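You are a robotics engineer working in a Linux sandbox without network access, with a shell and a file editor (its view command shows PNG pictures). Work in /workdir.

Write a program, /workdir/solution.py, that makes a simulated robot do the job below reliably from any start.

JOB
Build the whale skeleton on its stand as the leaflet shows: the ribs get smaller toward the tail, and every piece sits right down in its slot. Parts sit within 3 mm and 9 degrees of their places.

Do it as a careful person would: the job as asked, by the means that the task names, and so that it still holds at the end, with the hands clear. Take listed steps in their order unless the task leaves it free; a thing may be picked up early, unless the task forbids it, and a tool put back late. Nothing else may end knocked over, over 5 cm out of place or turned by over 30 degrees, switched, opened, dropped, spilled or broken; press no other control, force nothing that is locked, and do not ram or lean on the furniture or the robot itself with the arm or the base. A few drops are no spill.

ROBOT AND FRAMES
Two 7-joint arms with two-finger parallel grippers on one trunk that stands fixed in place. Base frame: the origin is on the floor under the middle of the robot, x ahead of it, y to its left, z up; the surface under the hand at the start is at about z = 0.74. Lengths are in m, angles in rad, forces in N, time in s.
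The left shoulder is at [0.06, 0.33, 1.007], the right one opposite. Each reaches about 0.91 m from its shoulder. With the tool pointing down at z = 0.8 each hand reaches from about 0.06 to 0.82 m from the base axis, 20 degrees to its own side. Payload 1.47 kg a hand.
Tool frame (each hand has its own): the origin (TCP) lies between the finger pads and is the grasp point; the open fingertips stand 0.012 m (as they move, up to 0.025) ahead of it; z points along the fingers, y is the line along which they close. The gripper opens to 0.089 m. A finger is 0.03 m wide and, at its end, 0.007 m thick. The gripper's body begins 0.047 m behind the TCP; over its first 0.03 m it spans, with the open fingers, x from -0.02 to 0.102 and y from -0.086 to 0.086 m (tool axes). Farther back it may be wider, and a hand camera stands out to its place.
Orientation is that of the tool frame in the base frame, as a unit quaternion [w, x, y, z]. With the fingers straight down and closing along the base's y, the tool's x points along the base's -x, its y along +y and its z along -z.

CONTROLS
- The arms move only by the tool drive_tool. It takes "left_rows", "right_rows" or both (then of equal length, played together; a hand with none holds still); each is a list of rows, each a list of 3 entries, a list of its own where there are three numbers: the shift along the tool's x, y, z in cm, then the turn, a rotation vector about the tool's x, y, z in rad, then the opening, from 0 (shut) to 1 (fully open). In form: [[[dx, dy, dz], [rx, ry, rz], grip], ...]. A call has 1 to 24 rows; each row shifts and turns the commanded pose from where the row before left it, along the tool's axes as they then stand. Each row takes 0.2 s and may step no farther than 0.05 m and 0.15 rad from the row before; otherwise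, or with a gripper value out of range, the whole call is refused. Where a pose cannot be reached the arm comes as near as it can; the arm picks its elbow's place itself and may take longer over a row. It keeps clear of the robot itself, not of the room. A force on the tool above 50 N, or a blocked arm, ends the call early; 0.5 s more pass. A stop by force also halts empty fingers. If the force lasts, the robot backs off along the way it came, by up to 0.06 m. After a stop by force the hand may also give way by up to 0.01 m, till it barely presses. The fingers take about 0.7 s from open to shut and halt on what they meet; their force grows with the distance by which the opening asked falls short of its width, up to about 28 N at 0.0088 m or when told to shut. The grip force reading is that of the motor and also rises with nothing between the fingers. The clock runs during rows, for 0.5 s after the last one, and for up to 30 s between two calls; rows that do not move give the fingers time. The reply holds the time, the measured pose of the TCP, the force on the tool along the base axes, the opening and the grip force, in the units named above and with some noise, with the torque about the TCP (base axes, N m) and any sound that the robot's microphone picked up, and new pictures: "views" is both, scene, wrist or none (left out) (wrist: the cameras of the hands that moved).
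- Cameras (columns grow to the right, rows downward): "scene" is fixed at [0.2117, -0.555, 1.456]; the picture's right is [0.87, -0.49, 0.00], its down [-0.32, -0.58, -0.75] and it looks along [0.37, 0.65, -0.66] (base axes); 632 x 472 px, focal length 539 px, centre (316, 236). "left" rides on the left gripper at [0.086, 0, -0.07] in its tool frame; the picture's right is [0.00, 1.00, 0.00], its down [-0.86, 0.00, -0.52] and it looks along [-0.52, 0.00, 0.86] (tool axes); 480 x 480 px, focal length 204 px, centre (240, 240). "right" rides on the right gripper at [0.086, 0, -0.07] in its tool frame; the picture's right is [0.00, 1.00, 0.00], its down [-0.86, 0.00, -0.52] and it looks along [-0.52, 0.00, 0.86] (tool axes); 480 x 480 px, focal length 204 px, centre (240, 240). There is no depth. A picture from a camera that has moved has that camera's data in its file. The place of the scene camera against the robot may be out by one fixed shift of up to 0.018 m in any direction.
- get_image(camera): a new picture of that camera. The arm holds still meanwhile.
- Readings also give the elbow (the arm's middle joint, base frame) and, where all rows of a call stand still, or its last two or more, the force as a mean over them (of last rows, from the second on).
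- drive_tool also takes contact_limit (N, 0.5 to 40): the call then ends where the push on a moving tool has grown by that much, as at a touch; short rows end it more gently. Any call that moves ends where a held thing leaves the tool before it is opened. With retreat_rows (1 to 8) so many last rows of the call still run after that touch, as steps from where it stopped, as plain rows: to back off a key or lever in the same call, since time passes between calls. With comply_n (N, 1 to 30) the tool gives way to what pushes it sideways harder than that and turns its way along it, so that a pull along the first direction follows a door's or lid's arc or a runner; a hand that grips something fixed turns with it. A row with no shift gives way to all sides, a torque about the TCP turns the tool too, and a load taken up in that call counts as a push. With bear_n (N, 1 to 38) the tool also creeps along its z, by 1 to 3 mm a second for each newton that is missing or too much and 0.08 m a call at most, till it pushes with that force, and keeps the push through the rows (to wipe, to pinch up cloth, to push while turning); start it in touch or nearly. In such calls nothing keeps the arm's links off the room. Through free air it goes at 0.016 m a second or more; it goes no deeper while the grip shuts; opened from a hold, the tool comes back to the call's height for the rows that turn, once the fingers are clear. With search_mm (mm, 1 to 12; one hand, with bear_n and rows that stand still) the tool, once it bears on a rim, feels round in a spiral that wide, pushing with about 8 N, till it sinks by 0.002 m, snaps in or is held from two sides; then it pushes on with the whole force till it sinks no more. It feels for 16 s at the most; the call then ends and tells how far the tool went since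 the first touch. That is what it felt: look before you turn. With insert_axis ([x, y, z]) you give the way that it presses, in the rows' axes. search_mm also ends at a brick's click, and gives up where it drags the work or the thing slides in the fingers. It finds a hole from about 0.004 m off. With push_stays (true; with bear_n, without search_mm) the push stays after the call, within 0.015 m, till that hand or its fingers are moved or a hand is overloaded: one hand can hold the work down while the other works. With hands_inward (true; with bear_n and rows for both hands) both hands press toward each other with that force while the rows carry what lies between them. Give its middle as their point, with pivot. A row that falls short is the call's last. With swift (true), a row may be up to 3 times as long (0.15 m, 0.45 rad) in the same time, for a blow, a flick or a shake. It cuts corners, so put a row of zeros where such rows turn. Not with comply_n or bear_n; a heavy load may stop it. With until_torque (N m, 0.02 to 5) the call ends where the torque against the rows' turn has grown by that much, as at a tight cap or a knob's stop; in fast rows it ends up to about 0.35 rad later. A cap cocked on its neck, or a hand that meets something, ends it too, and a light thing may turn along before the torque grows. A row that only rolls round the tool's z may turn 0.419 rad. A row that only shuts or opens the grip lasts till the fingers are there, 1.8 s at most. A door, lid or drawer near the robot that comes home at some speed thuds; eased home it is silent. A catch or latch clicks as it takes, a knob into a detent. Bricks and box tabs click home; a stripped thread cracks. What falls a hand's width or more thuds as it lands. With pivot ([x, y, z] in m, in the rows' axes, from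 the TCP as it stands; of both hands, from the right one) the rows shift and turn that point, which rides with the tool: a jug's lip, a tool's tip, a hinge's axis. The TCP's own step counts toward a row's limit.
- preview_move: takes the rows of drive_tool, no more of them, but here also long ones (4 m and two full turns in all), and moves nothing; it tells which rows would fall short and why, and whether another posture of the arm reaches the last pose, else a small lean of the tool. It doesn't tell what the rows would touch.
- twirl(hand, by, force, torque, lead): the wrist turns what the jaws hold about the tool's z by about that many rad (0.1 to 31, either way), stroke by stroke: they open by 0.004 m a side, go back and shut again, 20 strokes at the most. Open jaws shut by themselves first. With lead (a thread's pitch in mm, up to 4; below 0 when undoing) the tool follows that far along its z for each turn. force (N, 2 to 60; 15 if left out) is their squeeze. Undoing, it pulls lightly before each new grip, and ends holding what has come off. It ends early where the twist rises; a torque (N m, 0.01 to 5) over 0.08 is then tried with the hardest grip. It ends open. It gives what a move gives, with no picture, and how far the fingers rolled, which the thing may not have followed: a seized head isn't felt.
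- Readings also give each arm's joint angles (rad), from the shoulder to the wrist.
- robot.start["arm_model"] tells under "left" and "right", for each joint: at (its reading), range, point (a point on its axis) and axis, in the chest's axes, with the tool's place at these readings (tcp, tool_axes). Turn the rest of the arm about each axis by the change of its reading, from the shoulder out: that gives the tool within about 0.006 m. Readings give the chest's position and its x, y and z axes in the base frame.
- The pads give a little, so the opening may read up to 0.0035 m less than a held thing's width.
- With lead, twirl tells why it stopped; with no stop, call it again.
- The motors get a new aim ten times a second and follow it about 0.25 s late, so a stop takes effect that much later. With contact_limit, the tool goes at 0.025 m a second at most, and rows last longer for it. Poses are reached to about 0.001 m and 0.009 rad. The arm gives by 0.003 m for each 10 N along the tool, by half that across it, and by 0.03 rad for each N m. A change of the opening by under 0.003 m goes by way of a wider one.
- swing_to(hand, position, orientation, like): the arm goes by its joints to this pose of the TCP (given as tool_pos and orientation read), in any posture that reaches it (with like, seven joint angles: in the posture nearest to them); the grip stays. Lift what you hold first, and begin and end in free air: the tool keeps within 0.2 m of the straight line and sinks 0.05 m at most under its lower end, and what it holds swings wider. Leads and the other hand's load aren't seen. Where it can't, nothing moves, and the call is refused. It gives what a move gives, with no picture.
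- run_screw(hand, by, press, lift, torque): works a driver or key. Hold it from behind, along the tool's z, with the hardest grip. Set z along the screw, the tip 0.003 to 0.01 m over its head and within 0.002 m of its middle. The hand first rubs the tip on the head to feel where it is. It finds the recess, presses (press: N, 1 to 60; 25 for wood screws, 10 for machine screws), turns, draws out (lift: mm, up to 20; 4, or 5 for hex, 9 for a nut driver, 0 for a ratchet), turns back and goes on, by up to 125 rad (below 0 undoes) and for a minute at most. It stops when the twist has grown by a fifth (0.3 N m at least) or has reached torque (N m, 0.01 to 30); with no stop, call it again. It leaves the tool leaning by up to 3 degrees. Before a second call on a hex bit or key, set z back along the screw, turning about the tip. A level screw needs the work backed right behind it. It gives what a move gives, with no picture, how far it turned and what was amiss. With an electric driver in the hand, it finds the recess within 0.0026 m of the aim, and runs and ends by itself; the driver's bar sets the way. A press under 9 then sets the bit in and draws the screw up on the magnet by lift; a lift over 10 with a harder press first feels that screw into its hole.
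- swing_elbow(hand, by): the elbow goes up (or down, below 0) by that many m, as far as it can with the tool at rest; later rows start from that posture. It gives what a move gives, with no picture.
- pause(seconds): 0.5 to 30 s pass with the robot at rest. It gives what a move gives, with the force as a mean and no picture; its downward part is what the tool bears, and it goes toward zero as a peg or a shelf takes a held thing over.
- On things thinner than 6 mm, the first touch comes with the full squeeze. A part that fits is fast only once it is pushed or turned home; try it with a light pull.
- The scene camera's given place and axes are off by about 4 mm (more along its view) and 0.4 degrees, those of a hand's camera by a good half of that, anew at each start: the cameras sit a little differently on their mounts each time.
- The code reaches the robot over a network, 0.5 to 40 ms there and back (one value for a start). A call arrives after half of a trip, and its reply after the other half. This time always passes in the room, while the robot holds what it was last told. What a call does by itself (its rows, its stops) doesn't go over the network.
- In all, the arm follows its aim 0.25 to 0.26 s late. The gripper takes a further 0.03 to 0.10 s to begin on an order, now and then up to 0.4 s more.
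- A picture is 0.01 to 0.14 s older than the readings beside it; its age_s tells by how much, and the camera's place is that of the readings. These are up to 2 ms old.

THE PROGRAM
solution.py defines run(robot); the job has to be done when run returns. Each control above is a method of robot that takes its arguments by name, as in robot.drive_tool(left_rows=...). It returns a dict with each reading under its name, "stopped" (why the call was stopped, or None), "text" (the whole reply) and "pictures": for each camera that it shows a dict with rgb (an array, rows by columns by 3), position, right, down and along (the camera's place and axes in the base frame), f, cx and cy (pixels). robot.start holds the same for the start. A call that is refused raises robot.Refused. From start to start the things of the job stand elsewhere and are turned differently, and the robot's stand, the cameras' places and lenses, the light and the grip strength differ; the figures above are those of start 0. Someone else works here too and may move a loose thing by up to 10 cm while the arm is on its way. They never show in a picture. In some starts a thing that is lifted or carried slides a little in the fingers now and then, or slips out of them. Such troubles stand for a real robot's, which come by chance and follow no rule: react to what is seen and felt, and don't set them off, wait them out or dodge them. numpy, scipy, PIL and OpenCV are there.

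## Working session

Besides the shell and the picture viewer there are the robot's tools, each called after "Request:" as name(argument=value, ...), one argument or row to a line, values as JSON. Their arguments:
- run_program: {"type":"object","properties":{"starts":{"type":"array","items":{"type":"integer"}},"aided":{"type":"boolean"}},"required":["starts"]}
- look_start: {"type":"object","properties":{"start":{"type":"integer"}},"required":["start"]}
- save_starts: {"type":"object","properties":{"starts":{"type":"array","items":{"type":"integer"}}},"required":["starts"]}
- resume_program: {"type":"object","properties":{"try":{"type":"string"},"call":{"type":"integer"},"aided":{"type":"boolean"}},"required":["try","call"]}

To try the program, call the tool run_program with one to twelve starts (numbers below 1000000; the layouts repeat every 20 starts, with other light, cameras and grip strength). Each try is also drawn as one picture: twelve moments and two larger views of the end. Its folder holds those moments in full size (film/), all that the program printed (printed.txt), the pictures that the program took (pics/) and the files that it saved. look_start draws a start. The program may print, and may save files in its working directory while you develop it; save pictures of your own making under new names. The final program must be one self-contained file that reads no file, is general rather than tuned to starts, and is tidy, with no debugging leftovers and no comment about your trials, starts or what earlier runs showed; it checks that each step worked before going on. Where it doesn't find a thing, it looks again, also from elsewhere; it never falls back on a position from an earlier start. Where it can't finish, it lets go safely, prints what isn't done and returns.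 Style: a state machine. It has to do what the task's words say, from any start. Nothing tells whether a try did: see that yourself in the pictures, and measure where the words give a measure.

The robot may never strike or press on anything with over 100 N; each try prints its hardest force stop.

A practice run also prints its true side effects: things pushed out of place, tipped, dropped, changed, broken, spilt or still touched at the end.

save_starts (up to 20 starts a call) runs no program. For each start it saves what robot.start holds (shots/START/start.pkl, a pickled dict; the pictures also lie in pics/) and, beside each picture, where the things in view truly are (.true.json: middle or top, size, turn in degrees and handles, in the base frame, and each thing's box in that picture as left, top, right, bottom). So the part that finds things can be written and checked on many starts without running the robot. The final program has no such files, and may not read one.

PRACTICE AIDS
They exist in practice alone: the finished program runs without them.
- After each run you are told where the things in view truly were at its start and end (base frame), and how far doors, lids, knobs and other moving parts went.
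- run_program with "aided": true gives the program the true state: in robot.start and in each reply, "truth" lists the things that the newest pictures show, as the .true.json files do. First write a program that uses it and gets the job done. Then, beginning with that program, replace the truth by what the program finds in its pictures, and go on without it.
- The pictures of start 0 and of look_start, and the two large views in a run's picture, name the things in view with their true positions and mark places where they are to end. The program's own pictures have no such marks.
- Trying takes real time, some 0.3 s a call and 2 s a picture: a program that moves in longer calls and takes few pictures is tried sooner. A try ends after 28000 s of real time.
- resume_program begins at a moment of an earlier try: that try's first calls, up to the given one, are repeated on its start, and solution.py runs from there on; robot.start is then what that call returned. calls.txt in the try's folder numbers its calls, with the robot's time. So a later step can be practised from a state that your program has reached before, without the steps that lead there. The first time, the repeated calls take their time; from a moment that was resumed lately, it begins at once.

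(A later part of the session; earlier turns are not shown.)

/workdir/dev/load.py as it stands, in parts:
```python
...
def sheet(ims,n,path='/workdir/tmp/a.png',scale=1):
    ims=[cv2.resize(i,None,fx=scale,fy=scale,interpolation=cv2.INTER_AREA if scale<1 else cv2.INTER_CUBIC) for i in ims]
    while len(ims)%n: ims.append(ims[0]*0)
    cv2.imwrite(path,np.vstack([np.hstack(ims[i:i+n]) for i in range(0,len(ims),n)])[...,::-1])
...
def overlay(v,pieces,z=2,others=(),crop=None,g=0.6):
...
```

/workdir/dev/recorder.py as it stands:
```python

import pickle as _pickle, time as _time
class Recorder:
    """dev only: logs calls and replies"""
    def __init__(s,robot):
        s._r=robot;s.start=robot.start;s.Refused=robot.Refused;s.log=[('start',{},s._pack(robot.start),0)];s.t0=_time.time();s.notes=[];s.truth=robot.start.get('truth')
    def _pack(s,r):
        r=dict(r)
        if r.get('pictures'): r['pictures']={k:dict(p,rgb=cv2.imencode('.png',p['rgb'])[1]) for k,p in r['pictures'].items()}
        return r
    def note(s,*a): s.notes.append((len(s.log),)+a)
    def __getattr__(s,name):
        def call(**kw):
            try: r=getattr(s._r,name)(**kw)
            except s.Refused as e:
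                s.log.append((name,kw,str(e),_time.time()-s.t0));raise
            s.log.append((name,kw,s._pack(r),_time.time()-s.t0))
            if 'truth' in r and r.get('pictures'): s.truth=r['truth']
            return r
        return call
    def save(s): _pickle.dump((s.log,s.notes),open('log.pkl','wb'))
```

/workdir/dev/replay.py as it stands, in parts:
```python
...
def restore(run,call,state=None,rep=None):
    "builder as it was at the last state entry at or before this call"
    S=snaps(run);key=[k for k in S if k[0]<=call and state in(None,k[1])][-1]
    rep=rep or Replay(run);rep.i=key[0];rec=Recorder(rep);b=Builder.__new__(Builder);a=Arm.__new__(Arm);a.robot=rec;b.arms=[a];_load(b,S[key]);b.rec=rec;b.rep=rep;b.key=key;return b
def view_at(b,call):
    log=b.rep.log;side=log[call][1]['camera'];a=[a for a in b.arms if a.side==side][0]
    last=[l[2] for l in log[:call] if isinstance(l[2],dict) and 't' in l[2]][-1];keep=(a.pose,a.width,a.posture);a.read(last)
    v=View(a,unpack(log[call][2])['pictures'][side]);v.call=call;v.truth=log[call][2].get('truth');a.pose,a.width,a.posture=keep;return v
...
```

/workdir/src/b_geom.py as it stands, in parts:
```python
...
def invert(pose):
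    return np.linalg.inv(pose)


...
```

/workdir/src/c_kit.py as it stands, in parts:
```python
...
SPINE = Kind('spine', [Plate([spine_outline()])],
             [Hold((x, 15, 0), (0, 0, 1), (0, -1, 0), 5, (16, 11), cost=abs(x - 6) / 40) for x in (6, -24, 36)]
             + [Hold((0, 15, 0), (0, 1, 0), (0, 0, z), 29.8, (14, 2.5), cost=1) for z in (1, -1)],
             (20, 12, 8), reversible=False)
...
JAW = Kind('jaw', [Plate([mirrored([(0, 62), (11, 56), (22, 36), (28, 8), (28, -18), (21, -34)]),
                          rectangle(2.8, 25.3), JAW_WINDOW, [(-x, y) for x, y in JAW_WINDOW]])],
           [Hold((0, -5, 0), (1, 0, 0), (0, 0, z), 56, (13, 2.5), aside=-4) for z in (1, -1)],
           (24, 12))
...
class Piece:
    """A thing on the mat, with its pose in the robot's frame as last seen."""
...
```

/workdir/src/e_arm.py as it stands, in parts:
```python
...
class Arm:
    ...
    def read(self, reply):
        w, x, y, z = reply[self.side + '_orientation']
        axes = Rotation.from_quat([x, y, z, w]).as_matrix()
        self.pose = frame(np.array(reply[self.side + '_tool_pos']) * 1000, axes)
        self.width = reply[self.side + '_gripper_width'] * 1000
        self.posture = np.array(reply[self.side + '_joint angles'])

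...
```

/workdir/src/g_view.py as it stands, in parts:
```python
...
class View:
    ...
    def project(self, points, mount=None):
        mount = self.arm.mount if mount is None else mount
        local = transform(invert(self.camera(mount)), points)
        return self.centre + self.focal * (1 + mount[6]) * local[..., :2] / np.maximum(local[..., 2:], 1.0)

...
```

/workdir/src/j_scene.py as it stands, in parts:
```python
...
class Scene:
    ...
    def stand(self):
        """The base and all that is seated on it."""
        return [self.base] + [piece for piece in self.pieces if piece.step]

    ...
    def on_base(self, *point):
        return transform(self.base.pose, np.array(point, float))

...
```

```bash
cd /workdir && egrep -v "follow_stand|take_aim" runs/020_start10/trace.txt | cut -c1-200 | head -150
```

```text
[0 1016s] insert 
    pic 3 r [ 508.5 -115.2  882.1] err [-0.02  0.84 -0.21] w32.1 | spine [0.484, 0.065, 0.863] tilt 2
      fit slant        narrow tai v1 s 0.74 n829  [0.08 0.25 0.25] [2.33 0.78 0.36]
    pic 5 r [ 508.6 -116.6  887.5] err [ 0.09 -0.58  0.03] w32.1
    pic 8 r [ 508.8 -115.5  881.7] err [-0.13  0.16 -0.6 ] w32.1
      fit slant        narrow tai v1 s 0.75 n823  [-0.09  0.37  0.12] [ 0.66 -0.06  0.27]
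    [8] ledge 9 ok held-seat [-0.19  0.42 11.32] -> [0.31 0.42 5.62] goal-seat [ 0.65 -0.12]
[11 1029s] verify 
    pic 12 r [ 509.6 -116.3  928.3] err [ 0.4  -0.18 -0.57] w38.4
      fit fit_seated   fluke      v1 s 1.07 n182  [-0.12  0.21  0.55] [-0.42  0.53 -0.1 ]
[12 1029s] choose 
[12 1029s] approach jaw
      right cost -0.72 lean 0 0 yaw -90 -90 w 56 open 70 tool [  0.    -9.   -13.82] at [ 624.56 -234.53  761.22]
    pic 16 r [ 624.9 -254.2  824.5] err [ 0.76 -0.15 -0.59] w69.7
      fit approach     jaw        v1 s 1.00 n414  [0.04 0.27 0.12] [0.28 0.07 0.24]
[16 1039s] grip 
[19 1045s] lift 
    pic 21 r [ 624.2 -254.6  794. ] err [-0.36  0.1  -0.9 ] w56.0 | held true-model [-0.24 -0.13  0.57] tilt 1
      fit see_held     jaw        v1 s 0.92 n485  [ 0.12  0.18 -0.36] [-0.28 -0.34 -0.05]
[21 1046s] carry 
[23 1056s] align 
    pic 24 r [484.9 194.2 905.6] err [0.44 0.41 1.38] w56.0 | held true-model [ 0.18  0.3  -0.36] tilt 1
      fit see_held     jaw        v1 s 0.75 n485  [-0.1   0.01  0.24] [-0.03  0.11  0.03]
[24 1056s] insert 
    pic 27 r [484.9 193.6 889. ] err [ 0.58  0.59 -0.64] w56.0 | held true-model [ 0.17 -0.23  0.49] tilt 1
      fit slant        fluke      v1 s 0.67 n1534 [0.06 0.02 0.08] [ 0.04  0.23 -0.11]
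    [27] ledge 24 ok held-seat [ 0.21  0.1  25.75] -> [ 0.31  0.44 20.48] goal-seat [-0.04 -0.01]
    pic 31 r [484.4 193.5 877.7] err [ 0.32  0.69 -0.19] w56.0 | held true-model [ 0.72 -0.17  0.73] tilt 2 | spine [0.485, 0.065, 0.863] tilt 2
      fit slant        fluke      v1 s 0.65 n1638 [-0.07 -0.28  0.13] [-1.39  0.82  0.15]
    pic 33 r [484.4 193.5 882.4] err [-0.18  0.35 -0.67] w56.0 | held true-model [ 0.72 -0.17  0.03] tilt 2
    pic 37 r [485.7 193.8 878.7] err [0.61 1.17 0.61] w56.0 | held true-model [ 0.4   0.55 -0.24] tilt 2 | spine [0.484, 0.065, 0.862] tilt 1
      fit slant        fluke      v1 s 0.65 n1613 [0.09 0.35 0.16] [-0.92  0.56 -0.74]
    pic 39 r [485.6 193.8 883.3] err [0.79 0.78 0.22] w56.0 | held true-model [ 0.5  -0.45  0.16] tilt 2
    pic 43 r [486. 194. 878.] err [0.27 1.23 0.44] w56.0 | held true-model [0.03 0.45 0.52] tilt 1 | spine [0.484, 0.065, 0.863] tilt 2
      fit slant        fluke      v1 s 0.65 n1609 [-0.15 -0.01  0.08] [-1.32  0.56 -0.54]
    pic 45 r [486.9 194.  883. ] err [ 0.79  0.66 -0.12] w56.0 | held true-model [0.13 0.45 0.52] tilt 1
    pic 51 r [488.5 193.7 877.3] err [ 0.99  0.93 -0.4 ] w56.0 | held true-model [0.51 0.71 0.14] tilt 1 | spine [0.485, 0.065, 0.863] tilt 2
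      fit slant        fluke      v1 s 0.64 n1624 [ 0.35 -0.1  -0.15] [-1.48  0.46 -1.03]
    pic 53 r [488.1 193.8 881.9] err [ 0.35  0.59 -1.24] w56.0 | held true-model [0.91 0.61 0.54] tilt 1
    pic 57 r [489.6 193.9 877.7] err [ 0.53  1.07 -0.27] w56.0 | held true-model [0.43 0.66 0.81] tilt 2 | spine [0.485, 0.066, 0.863] tilt 2
      fit slant        fluke      v1 s 0.66 n1557 [ 0.06  0.77 -0.  ] [-1.46  0.81 -1.14]
    pic 59 r [490.2 194.  883.3] err [0.87 0.98 0.16] w56.0 | held true-model [0.83 0.56 0.21] tilt 2 | spine [0.487, 0.065, 0.861] tilt 1
    pic 63 r [492.  194.2 877.9] err [ 0.84  1.39 -0.36] w56.0 | held true-model [-0.03  0.43  0.58] tilt 2 | spine [0.486, 0.066, 0.863] tilt 2
      fit slant        fluke      v1 s 0.67 n1553 [0.95 0.74 0.19] [-1.41  1.47 -0.96]
    pic 65 r [492.2 194.  882.7] err [ 0.82  0.88 -0.46] w56.0 | held true-model [0.77 0.63 0.78] tilt 2 | spine [0.487, 0.065, 0.861] tilt 2
    pic 69 r [493.3 193.5 877.9] err [ 0.2   1.01 -0.03] w56.0 | held true-model [0.62 0.29 0.64] tilt 2 | spine [0.484, 0.065, 0.864] tilt 3
      fit slant        fluke      v1 s 0.66 n1546 [-0.7  -0.34  0.19] [-2.31  0.94 -1.96]
    pic 71 r [494.  193.7 883.4] err [0.51 0.67 0.23] w56.0 | held true-model [0.92 0.09 0.14] tilt 2 | spine [0.488, 0.065, 0.862] tilt 2
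    pic 75 r [496.  194.2 878.4] err [0.37 1.38 0.22] w56.0 | held true-model [0.85 0.67 0.06] tilt 1 | spine [0.486, 0.066, 0.864] tilt 3
      fit slant        fluke      v1 s 0.67 n1545 [0.1  0.27 0.28] [-2.15  2.17 -2.07]
    pic 77 r [496.9 194.4 883.2] err [ 1.23  1.51 -0.04] w56.0 | held true-model [0.94 0.43 0.2 ] tilt 1 | spine [0.489, 0.065, 0.862] tilt 3
    [78] ledge 12 MISS held-seat [ 0.61  0.4  14.25] -> [14.38 -0.75 14.49] goal-seat [14.26 -0.44]
   !! SETBACK the piece does not go in -> align tcp [498.5 193.  904.7] q [ 46.  49.   8.  55.  -7.  76. 146.]
[79 1142s] align 
    pic 80 r [498.5 193.  904.7] err [ 0.87  1.08 -0.31] w56.0 | held true-model [1.3  0.98 0.76] tilt 1
      fit see_held     jaw        v1 s 0.79 n486  [-0.08  0.07  0.  ] [-1.46  0.1   0.12]
   !! SETBACK the stand is not where it was -> find_stand tcp [498.5 193.  904.7] q [ 46.  49.   8.  55.  -7.  76. 146.]
[80 1142s] find_stand 
    pic 83 r [452.8  97.2 964.5] err [ 0.51  1.99 -0.89] w56.0
    pic 85 r [453.   25.8 965.6] err [0.71 1.47 0.21] w56.0
[85 1155s] carry 
[88 1169s] align 
    pic 89 r [484.2 194.9 903.6] err [-0.33  1.74 -1.14] w56.0 | held true-model [-0.48 -0.63 -0.11] tilt 0
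      fit see_held     jaw        v1 s 0.74 n484  [0.05 0.04 0.08] [-0.23 -0.08 -0.04]
[89 1169s] insert 
    pic 95 r [485.4 194.6 890.6] err [0.98 2.38 0.38] w56.0 | held true-model [ 0.32 -0.26 -0.04] tilt 0 | spine [0.485, 0.065, 0.863] tilt 2
      fit slant        fluke      v1 s 0.67 n1415 [-0.02 -0.49 -0.03] [-1.39 -1.22 -0.28]
    pic 97 r [485.6 194.6 894.8] err [ 0.81  1.24 -0.53] w56.0 | held true-model [ 0.12 -0.26  0.76] tilt 0
    pic 102 r [484.8 193.  889.8] err [1.04 0.83 0.22] w56.0 | held true-model [-0.08  0.34  0.76] tilt 0 | spine [0.485, 0.064, 0.863] tilt 2
      fit slant        fluke      v1 s 0.64 n1510 [ 0.38 -1.21 -0.07] [-1.99  0.49 -0.27]
    pic 104 r [484.7 195.  894.7] err [ 0.51  1.92 -0.62] w56.0 | held true-model [0.02 0.34 0.86] tilt 0
    pic 110 r [485.5 194.5 889.8] err [ 0.5   2.09 -0.02] w56.0 | held true-model [ 0.22 -0.16  0.76] tilt 0
      fit slant        fluke      v1 s 0.67 n1464 [0.2  0.07 0.05] [ 0.02  0.01 -0.1 ]
    [110] ledge 24 ok held-seat [ 0.63  1.15 26.08] -> [ 0.73  1.15 20.98] goal-seat [ 0.15 -0.07]
    pic 117 r [485.3 194.4 877.1] err [ 0.71  2.41 -1.04] w56.0 | held true-model [ 0.43 -0.11  0.42] tilt 0 | spine [0.485, 0.066, 0.863] tilt 2
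      fit slant        fluke      v1 s 0.66 n1580 [ 0.05  0.77 -0.07] [-1.76 -0.12 -0.16]
    pic 119 r [485.4 196.3 883. ] err [ 0.49  3.   -0.25] w56.0 | held true-model [ 0.33 -0.01  0.52] tilt 0
    pic 126 r [485.4 193.8 878.2] err [ 0.87  1.65 -0.18] w56.0 | held true-model [ 0.26 -0.45  0.34] tilt 0 | spine [0.485, 0.065, 0.862] tilt 1
      fit slant        fluke      v1 s 0.67 n1565 [ 0.06  0.16 -0.13] [-1.08 -0.19 -0.05]
    pic 128 r [485.7 195.  882.1] err [ 0.93  1.64 -1.18] w56.0 | held true-model [-0.04  0.35  0.44] tilt 0
    pic 134 r [484.9 195.  878.4] err [0.71 2.47 0.03] w56.0 | held true-model [-0.27 -0.6   0.16] tilt 0 | spine [0.485, 0.066, 0.862] tilt 1
      fit slant        fluke      v1 s 0.63 n1642 [-0.11  1.17 -0.14] [-1.   -0.28  0.15]
    pic 136 r [484.8 194.9 882. ] err [ 0.07  1.51 -1.31] w56.0 | held true-model [-0.15 -0.49  0.57] tilt 0
    pic 143 r [484.8 194.1 878.1] err [ 0.84  1.72 -0.39] w56.0 | held true-model [-0.1   0.25  0.42] tilt 0 | spine [0.485, 0.065, 0.862] tilt 1
      fit slant        fluke      v1 s 0.62 n1725 [-0.1  -0.35 -0.02] [-1.17 -0.1   0.11]
    pic 145 r [485.  196.  882.3] err [ 1.1   2.57 -1.04] w56.0 | held true-model [-0.3   0.35  0.22] tilt 0
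    pic 149 r [483.7 193.6 877.6] err [ 0.54  1.16 -0.63] w56.0 | held true-model [-0.02 -0.25 -0.03] tilt 0 | spine [0.485, 0.065, 0.863] tilt 2
      fit slant        fluke      v1 s 0.66 n1625 [-0.43 -0.28 -0.13] [-1.48 -0.23  0.5 ]
    pic 151 r [484.1 195.3 882.5] err [ 0.61  2.01 -0.81] w56.0 | held true-model [-0.42  0.05  0.07] tilt 0
    pic 158 r [483.  194.3 877.8] err [ 0.92  1.55 -0.48] w56.0 | held true-model [-0.2   0.04  0.76] tilt 0 | spine [0.485, 0.065, 0.863] tilt 1
      fit slant        fluke      v1 s 0.70 n1627 [-0.31 -0.16 -0.13] [-1.36  0.08  0.8 ]
    pic 160 r [483.  195.5 882.6] err [ 0.3   2.13 -0.75] w56.0 | held true-model [-0.22 -0.15 -0.02] tilt 0
    pic 167 r [482.  194.2 877.7] err [ 0.64  2.04 -0.33] w56.0 | held true-model [-0.22  0.13  0.79] tilt 0 | spine [0.485, 0.065, 0.863] tilt 1
      fit slant        fluke      v1 s 0.68 n1626 [-0.31  0.19 -0.24] [-1.25 -0.1   0.78]
    pic 169 r [482.  193.8 883.7] err [0.06 0.55 0.4 ] w56.0 | held true-model [-0.2   0.55  0.83] tilt 0
    pic 176 r [481.7 193.9 877.2] err [ 0.82  1.82 -0.78] w56.0 | held true-model [0.04 0.59 0.39] tilt 0 | spine [0.486, 0.066, 0.863] tilt 2
      fit slant        fluke      v1 s 0.67 n1633 [ 0.53  0.44 -0.24] [-1.7  -0.18  0.9 ]
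    pic 178 r [480.7 195.8 882.4] err [-0.    2.59 -0.91] w56.0 | held true-model [ 0.08 -0.31  0.2 ] tilt 0 | spine [0.484, 0.065, 0.861] tilt 1
    [179] ledge 12 MISS held-seat [ 0.31  1.41 14.13] -> [-5.56  0.56 13.79] goal-seat [-6.02  0.13]
   !! SETBACK the piece does not go in -> align tcp [480.3 194.5 905.7] q [ 46.  45.  10.  63.  -9.  72. 144.]
[180 1289s] align 
    pic 181 r [480.3 194.5 905.7] err [ 1.26  2.35 -0.34] w56.0 | held true-model [-0.5   0.1  -0.07] tilt 0
      fit see_held     jaw        v1 s 0.77 n487  [ 0.21 -0.04 -0.18] [ 0.04  0.07 -0.09]
[181 1289s] insert 
    pic 187 r [485.1 194.6 889.9] err [ 0.78  2.57 -0.32] w56.0 | held true-model [-0.39 -0.1   0.37] tilt 0 | spine [0.485, 0.065, 0.863] tilt 2
      fit slant        fluke      v1 s 0.67 n1426 [ 0.12 -0.14 -0.2 ] [-1.81 -0.3  -0.22]
    pic 189 r [484.9 195.8 894.2] err [ 0.73  2.53 -0.94] w56.0 | held true-model [-0.19 -0.26  0.12] tilt 0
    pic 195 r [485.2 194.9 890.4] err [1.1  2.39 0.69] w56.0 | held true-model [-0.43  0.62 -0.02] tilt 0 | spine [0.485, 0.065, 0.863] tilt 2
      fit slant        fluke      v1 s 0.67 n1423 [ 0.01 -0.23 -0.17] [-1.44 -0.59 -0.08]
    pic 197 r [485.5 195.4 894.6] err [ 1.36  1.8  -0.52] w56.0 | held true-model [ 0.26  0.09 -0.25] tilt 0
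    pic 201 r [484.7 194.6 889.2] err [ 0.99  1.84 -0.6 ] w56.0 | held true-model [ 0.06 -0.11  0.15] tilt 0
      fit slant        fluke      v1 s 0.68 n1476 [ 0.04  0.08 -0.28] [ 0.04 -0.09  0.03]
    [201] ledge 24 ok held-seat [-0.14  1.13 25.53] -> [ 0.66  1.37 20.59] goal-seat [-0.07  0.19]
    pic 208 r [483.2 195.1 877.6] err [ 0.11  2.68 -0.23] w56.0 | held true-model [0.51 0.44 0.79] tilt 0 | spine [0.485, 0.066, 0.863] tilt 1
      fit slant        fluke      v1 s 0.62 n1645 [-0.62  1.17 -0.11] [-1.23  0.03  0.52]
    pic 210 r [484.4 195.6 883.3] err [0.47 2.14 0.15] w56.0 | held true-model [ 0.31 -0.06  0.09] tilt 0
    pic 217 r [484.7 194.3 877.5] err [ 0.58  2.15 -0.23] w56.0 | held true-model [ 0.01  0.19 -0.13] tilt 0 | spine [0.485, 0.065, 0.863] tilt 2
      fit slant        fluke      v1 s 0.65 n1566 [ 0.21 -0.39 -0.06] [-1.5  -0.03 -0.14]
    pic 219 r [484.6 195.8 883.2] err [0.18 2.38 0.15] w56.0 | held true-model [ 0.13 -0.29  0.19] tilt 0
    pic 226 r [483.  194.6 878.8] err [-1.04  2.19  1.15] w56.0 | held true-model [ 0.68 -0.01 -0.38] tilt 0 | spine [0.485, 0.065, 0.862] tilt 1
      fit slant        fluke      v1 s 0.66 n1625 [-0.76  0.1  -0.01] [-0.91 -0.12  0.4 ]
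    pic 228 r [484.5 195.4 883.6] err [0.1  1.8  0.47] w56.0 | held true-model [ 0.16  0.21 -0.16] tilt 0
    pic 232 r [483.8 194.6 878.6] err [-0.13  1.89  0.81] w56.0 | held true-model [-0.11 -0.13 -0.26] tilt 0 | spine [0.485, 0.065, 0.862] tilt 1
      fit slant        fluke      v1 s 0.65 n1650 [-0.11  0.1  -0.12] [-0.85 -0.05  0.21]
    [232] ledge 12 ok held-seat [ 0.32  0.48 14.69] -> [-0.82  1.18  9.99] goal-seat [-0.76  0.01]
[235 1360s] verify 
    pic 236 r [484.  194.4 921.1] err [0.07 1.92 0.39] w61.6
      fit fit_seated   jaw        v1 s 0.76 n371  [-0.05  0.5   7.66] [ 3.07 -0.28  0.37]
[236 1360s] examine 
    pic 242 l [475.3 219.  978.9] err [-0.44 -0.07 -0.95] w18.0
    pic 246 l [464.9 203.4 980.4] err [-1.44  0.62  0.55] w18.0
    pic 250 l [476.3 186.8 979. ] err [ 0.56  0.31 -0.85] w18.0
      fit fit_seated   jaw        v3 s 0.94 n921  [0.1  1.25 6.09] [ 9.17  0.48 -0.79]
      fit fit_seated   jaw        v3 s 0.99 n923  [-0.52  0.84  7.26] [11.04  0.07  0.21]
   !! SETBACK the jaw is 7 mm and 11 degrees off -> choose tcp [476.3 186.8 979. ] q [ 24.  -7.   2. 124. -17.  63. -87.]
[250 1384s] choose 
[250 1384s] approach jaw
      left cost -0.32 lean 4 15 yaw -90 -90 w 56 open 70 tool [ 0.   -2.24 10.29] at [484.74 214.62 864.55]
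    pic 252 l [484.  202.8 923.3] err [-0.8  -0.62  1.24] w69.9
      fit approach     jaw        v1 s 1.01 n393  [ 0.18  0.21 -0.1 ] [-0.32 -0.02  0.34]
[252 1391s] grip 
[255 1397s] lift 
    pic 257 l [485.4 200.1 900.5] err [0.37 0.3  0.4 ] w56.0 | held true-model [-0.38  0.68 -0.45] tilt 12
      fit see_held     jaw        v1 s 0.86 n541  [-0.33  0.04  0.38] [-0.09 -0.09  0.28]
[257 1399s] carry 
[258 1400s] align 
    pic 259 l [485.7 200.3 902.3] err [ 0.43 -0.13  0.29] w56.0 | held true-model [ 0.25 -0.11  0.48] tilt 1
      fit see_held     jaw        v1 s 0.99 n542  [-0.07  0.03  0.04] [-0.01 -0.07 -0.  ]
[259 1400s] insert 
    pic 263 l [484.9 200.7 887.4] err [-0.84  0.17 -0.17] w56.0 | held true-model [ 0.15 -0.53  0.48] tilt 1
```

```bash
cd /workdir && egrep -v "follow_stand|take_aim" runs/020_start10/trace.txt | cut -c1-200 | sed -n 150,200p; cat > tmp/v1.py <<'E'
exec(open('/workdir/dev/replay.py').read())
ims=[]
b=restore('020_start10',250,'approach');jaw=[p for p in b.scene.pieces if p.kind is JAW][0];sp=[p for p in b.scene.pieces if p.kind is SPINE][0]
for c in (242,246,252):
    v=view_at(b,c);im=overlay(v,[jaw,sp],5,others=b.scene.stand());u=(v.project(b.scene.on_base(0,150,92))*5).astype(int);ims.append(im[u[1]-250:u[1]+250,u[0]-250:u[0]+250])
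b=restore('020_start10',24,'insert');sp=[p for p in b.scene.pieces if p.kind is SPINE][0]
for c in (24,27,33):
    v=view_at(b,c);h=Piece(JAW,v.tool@invert(b.grasp.tool));im=overlay(v,[h,sp],3,others=b.scene.stand());u=(v.project(b.scene.on_base(0,150,105))*3).astype(int);ims.append(im[u[1]-250:u[1]+250,u[0]-250:u[0]+250])
sheet(ims,3)
E
python3 tmp/v1.py
```

```text
    pic 263 l [484.9 200.7 887.4] err [-0.84  0.17 -0.17] w56.0 | held true-model [ 0.15 -0.53  0.48] tilt 1
      fit slant        fluke      v1 s 0.89 n1299 [-0.16  0.07 -0.4 ] [-0.34  0.19 -0.03]
    [263] ledge 24 ok held-seat [-0.29  0.16 25.36] -> [-0.39  0.16 21.36] goal-seat [ 0.01 -0.  ]
    pic 267 l [485.2 200.  875.8] err [-0.17 -0.37  0.6 ] w56.0 | held true-model [ 0.84  0.12 -0.02] tilt 1 | spine [0.485, 0.064, 0.862] tilt 1
      fit slant        fluke      v1 s 0.89 n1349 [-0.16 -0.8  -0.38] [-1.33  0.72 -0.01]
    pic 269 l [485.  200.3 879.6] err [-0.3  -0.2  -0.89] w56.0 | held true-model [ 0.04 -0.16  0.22] tilt 1
    pic 273 l [484.4 200.9 875.5] err [-1.21  0.3   0.58] w56.0 | held true-model [0.62 0.2  0.27] tilt 1 | spine [0.485, 0.065, 0.862] tilt 1
      fit slant        fluke      v1 s 0.87 n1421 [-0.01 -0.29 -0.1 ] [-1.55  0.62  0.42]
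    pic 275 l [484.4 201.  880. ] err [-1.01  0.53 -0.36] w56.0 | held true-model [ 0.62  0.07 -0.23] tilt 1
    pic 279 l [484.7 200.2 874.5] err [-0.88 -0.15 -0.25] w56.0 | held true-model [ 0.35 -0.09  0.3 ] tilt 1 | spine [0.486, 0.065, 0.863] tilt 2
      fit slant        fluke      v1 s 0.90 n1356 [ 0.35  0.22 -0.35] [-1.98  0.51  0.39]
    pic 281 l [484.1 200.3 879.9] err [-1.34 -0.12 -0.45] w56.0 | held true-model [-0.07 -0.17 -0.08] tilt 1
    pic 285 l [485.2 200.4 875.8] err [-0.62 -0.25  0.63] w56.0 | held true-model [-0.16 -0.27  0.05] tilt 1 | spine [0.485, 0.065, 0.862] tilt 1
      fit slant        fluke      v1 s 0.89 n1348 [ 0.43 -0.28 -0.2 ] [-1.41  0.62 -0.34]
    pic 287 l [485.1 200.5 879.6] err [-0.33 -0.18 -0.7 ] w56.0 | held true-model [-0.06 -0.37  0.25] tilt 1
    pic 291 l [486.3 200.7 875.7] err [-0.45  0.26  0.65] w56.0 | held true-model [-0.28 -0.6   0.11] tilt 1 | spine [0.485, 0.065, 0.862] tilt 1
      fit slant        fluke      v1 s 0.89 n1342 [ 0.37 -0.08 -0.35] [-1.3   0.53 -0.54]
    pic 293 l [485.8 200.6 880.5] err [-0.78  0.1   0.22] w56.0 | held true-model [ 0.21 -0.48  0.32] tilt 1
    pic 298 l [487.7 200.  875.2] err [ 0.02 -0.47  0.7 ] w56.0 | held true-model [0.42 0.17 0.61] tilt 1 | spine [0.485, 0.065, 0.863] tilt 1
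      fit slant        fluke      v1 s 0.90 n1341 [ 0.71 -0.1  -0.28] [-1.58  0.6  -0.95]
    pic 300 l [487.2 200.1 880.4] err [-0.14 -0.28  0.2 ] w56.0 | held true-model [-0.1   0.06  0.39] tilt 1
    pic 304 l [488.9 199.6 875.4] err [-0.12 -0.82  0.72] w56.0 | held true-model [0.16 0.6  0.4 ] tilt 1 | spine [0.486, 0.064, 0.863] tilt 1
      fit slant        fluke      v1 s 0.89 n1339 [ 0.91 -0.84 -0.07] [-1.6   0.71 -0.77]
    pic 306 l [488.8 199.6 880.6] err [-0.2  -0.85  0.41] w56.0 | held true-model [ 0.26 -0.4   0.2 ] tilt 1 | spine [0.486, 0.065, 0.861] tilt 1
    pic 310 l [490.6 199.7 874.9] err [-0.8  -0.33  0.1 ] w56.0 | held true-model [ 0.5  -0.33 -0.02] tilt 1 | spine [0.484, 0.065, 0.864] tilt 3
      fit slant        fluke      v1 s 0.88 n1401 [-0.67  0.24 -0.19] [-3.27  0.58 -1.85]
    pic 312 l [491.  200.3 880.1] err [-0.1   0.28 -0.14] w56.0 | held true-model [ 0.1   0.05 -0.22] tilt 1 | spine [0.487, 0.065, 0.861] tilt 1
    [313] ledge 12 MISS held-seat [ 0.31  0.26 14.16] -> [ 8.28 -0.63 13.67] goal-seat [ 8.45 -0.41]
   !! SETBACK the piece does not go in -> align tcp [493.5 200.4 902. ] q [ 16.   0.  -6. 129.  20.  50. -94.]
[314 1480s] give_up 
[314 1480s] put_back 
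    pic 316 l [485.6 198.9 894.8] err [ 0.53 -0.58  0.25] w56.0 | held true-model [-0.54 -0.46  0.66] tilt 12
      fit see_held     jaw        v1 s 0.90 n541  [-0.12  0.09  0.1 ] [-0.83 -0.01 -0.1 ]
    [319] ledge 10.0 ok held-seat [-5.87  0.97 20.36] -> [-5.9   1.25  5.05] goal-seat [-5.71  1.28]
```

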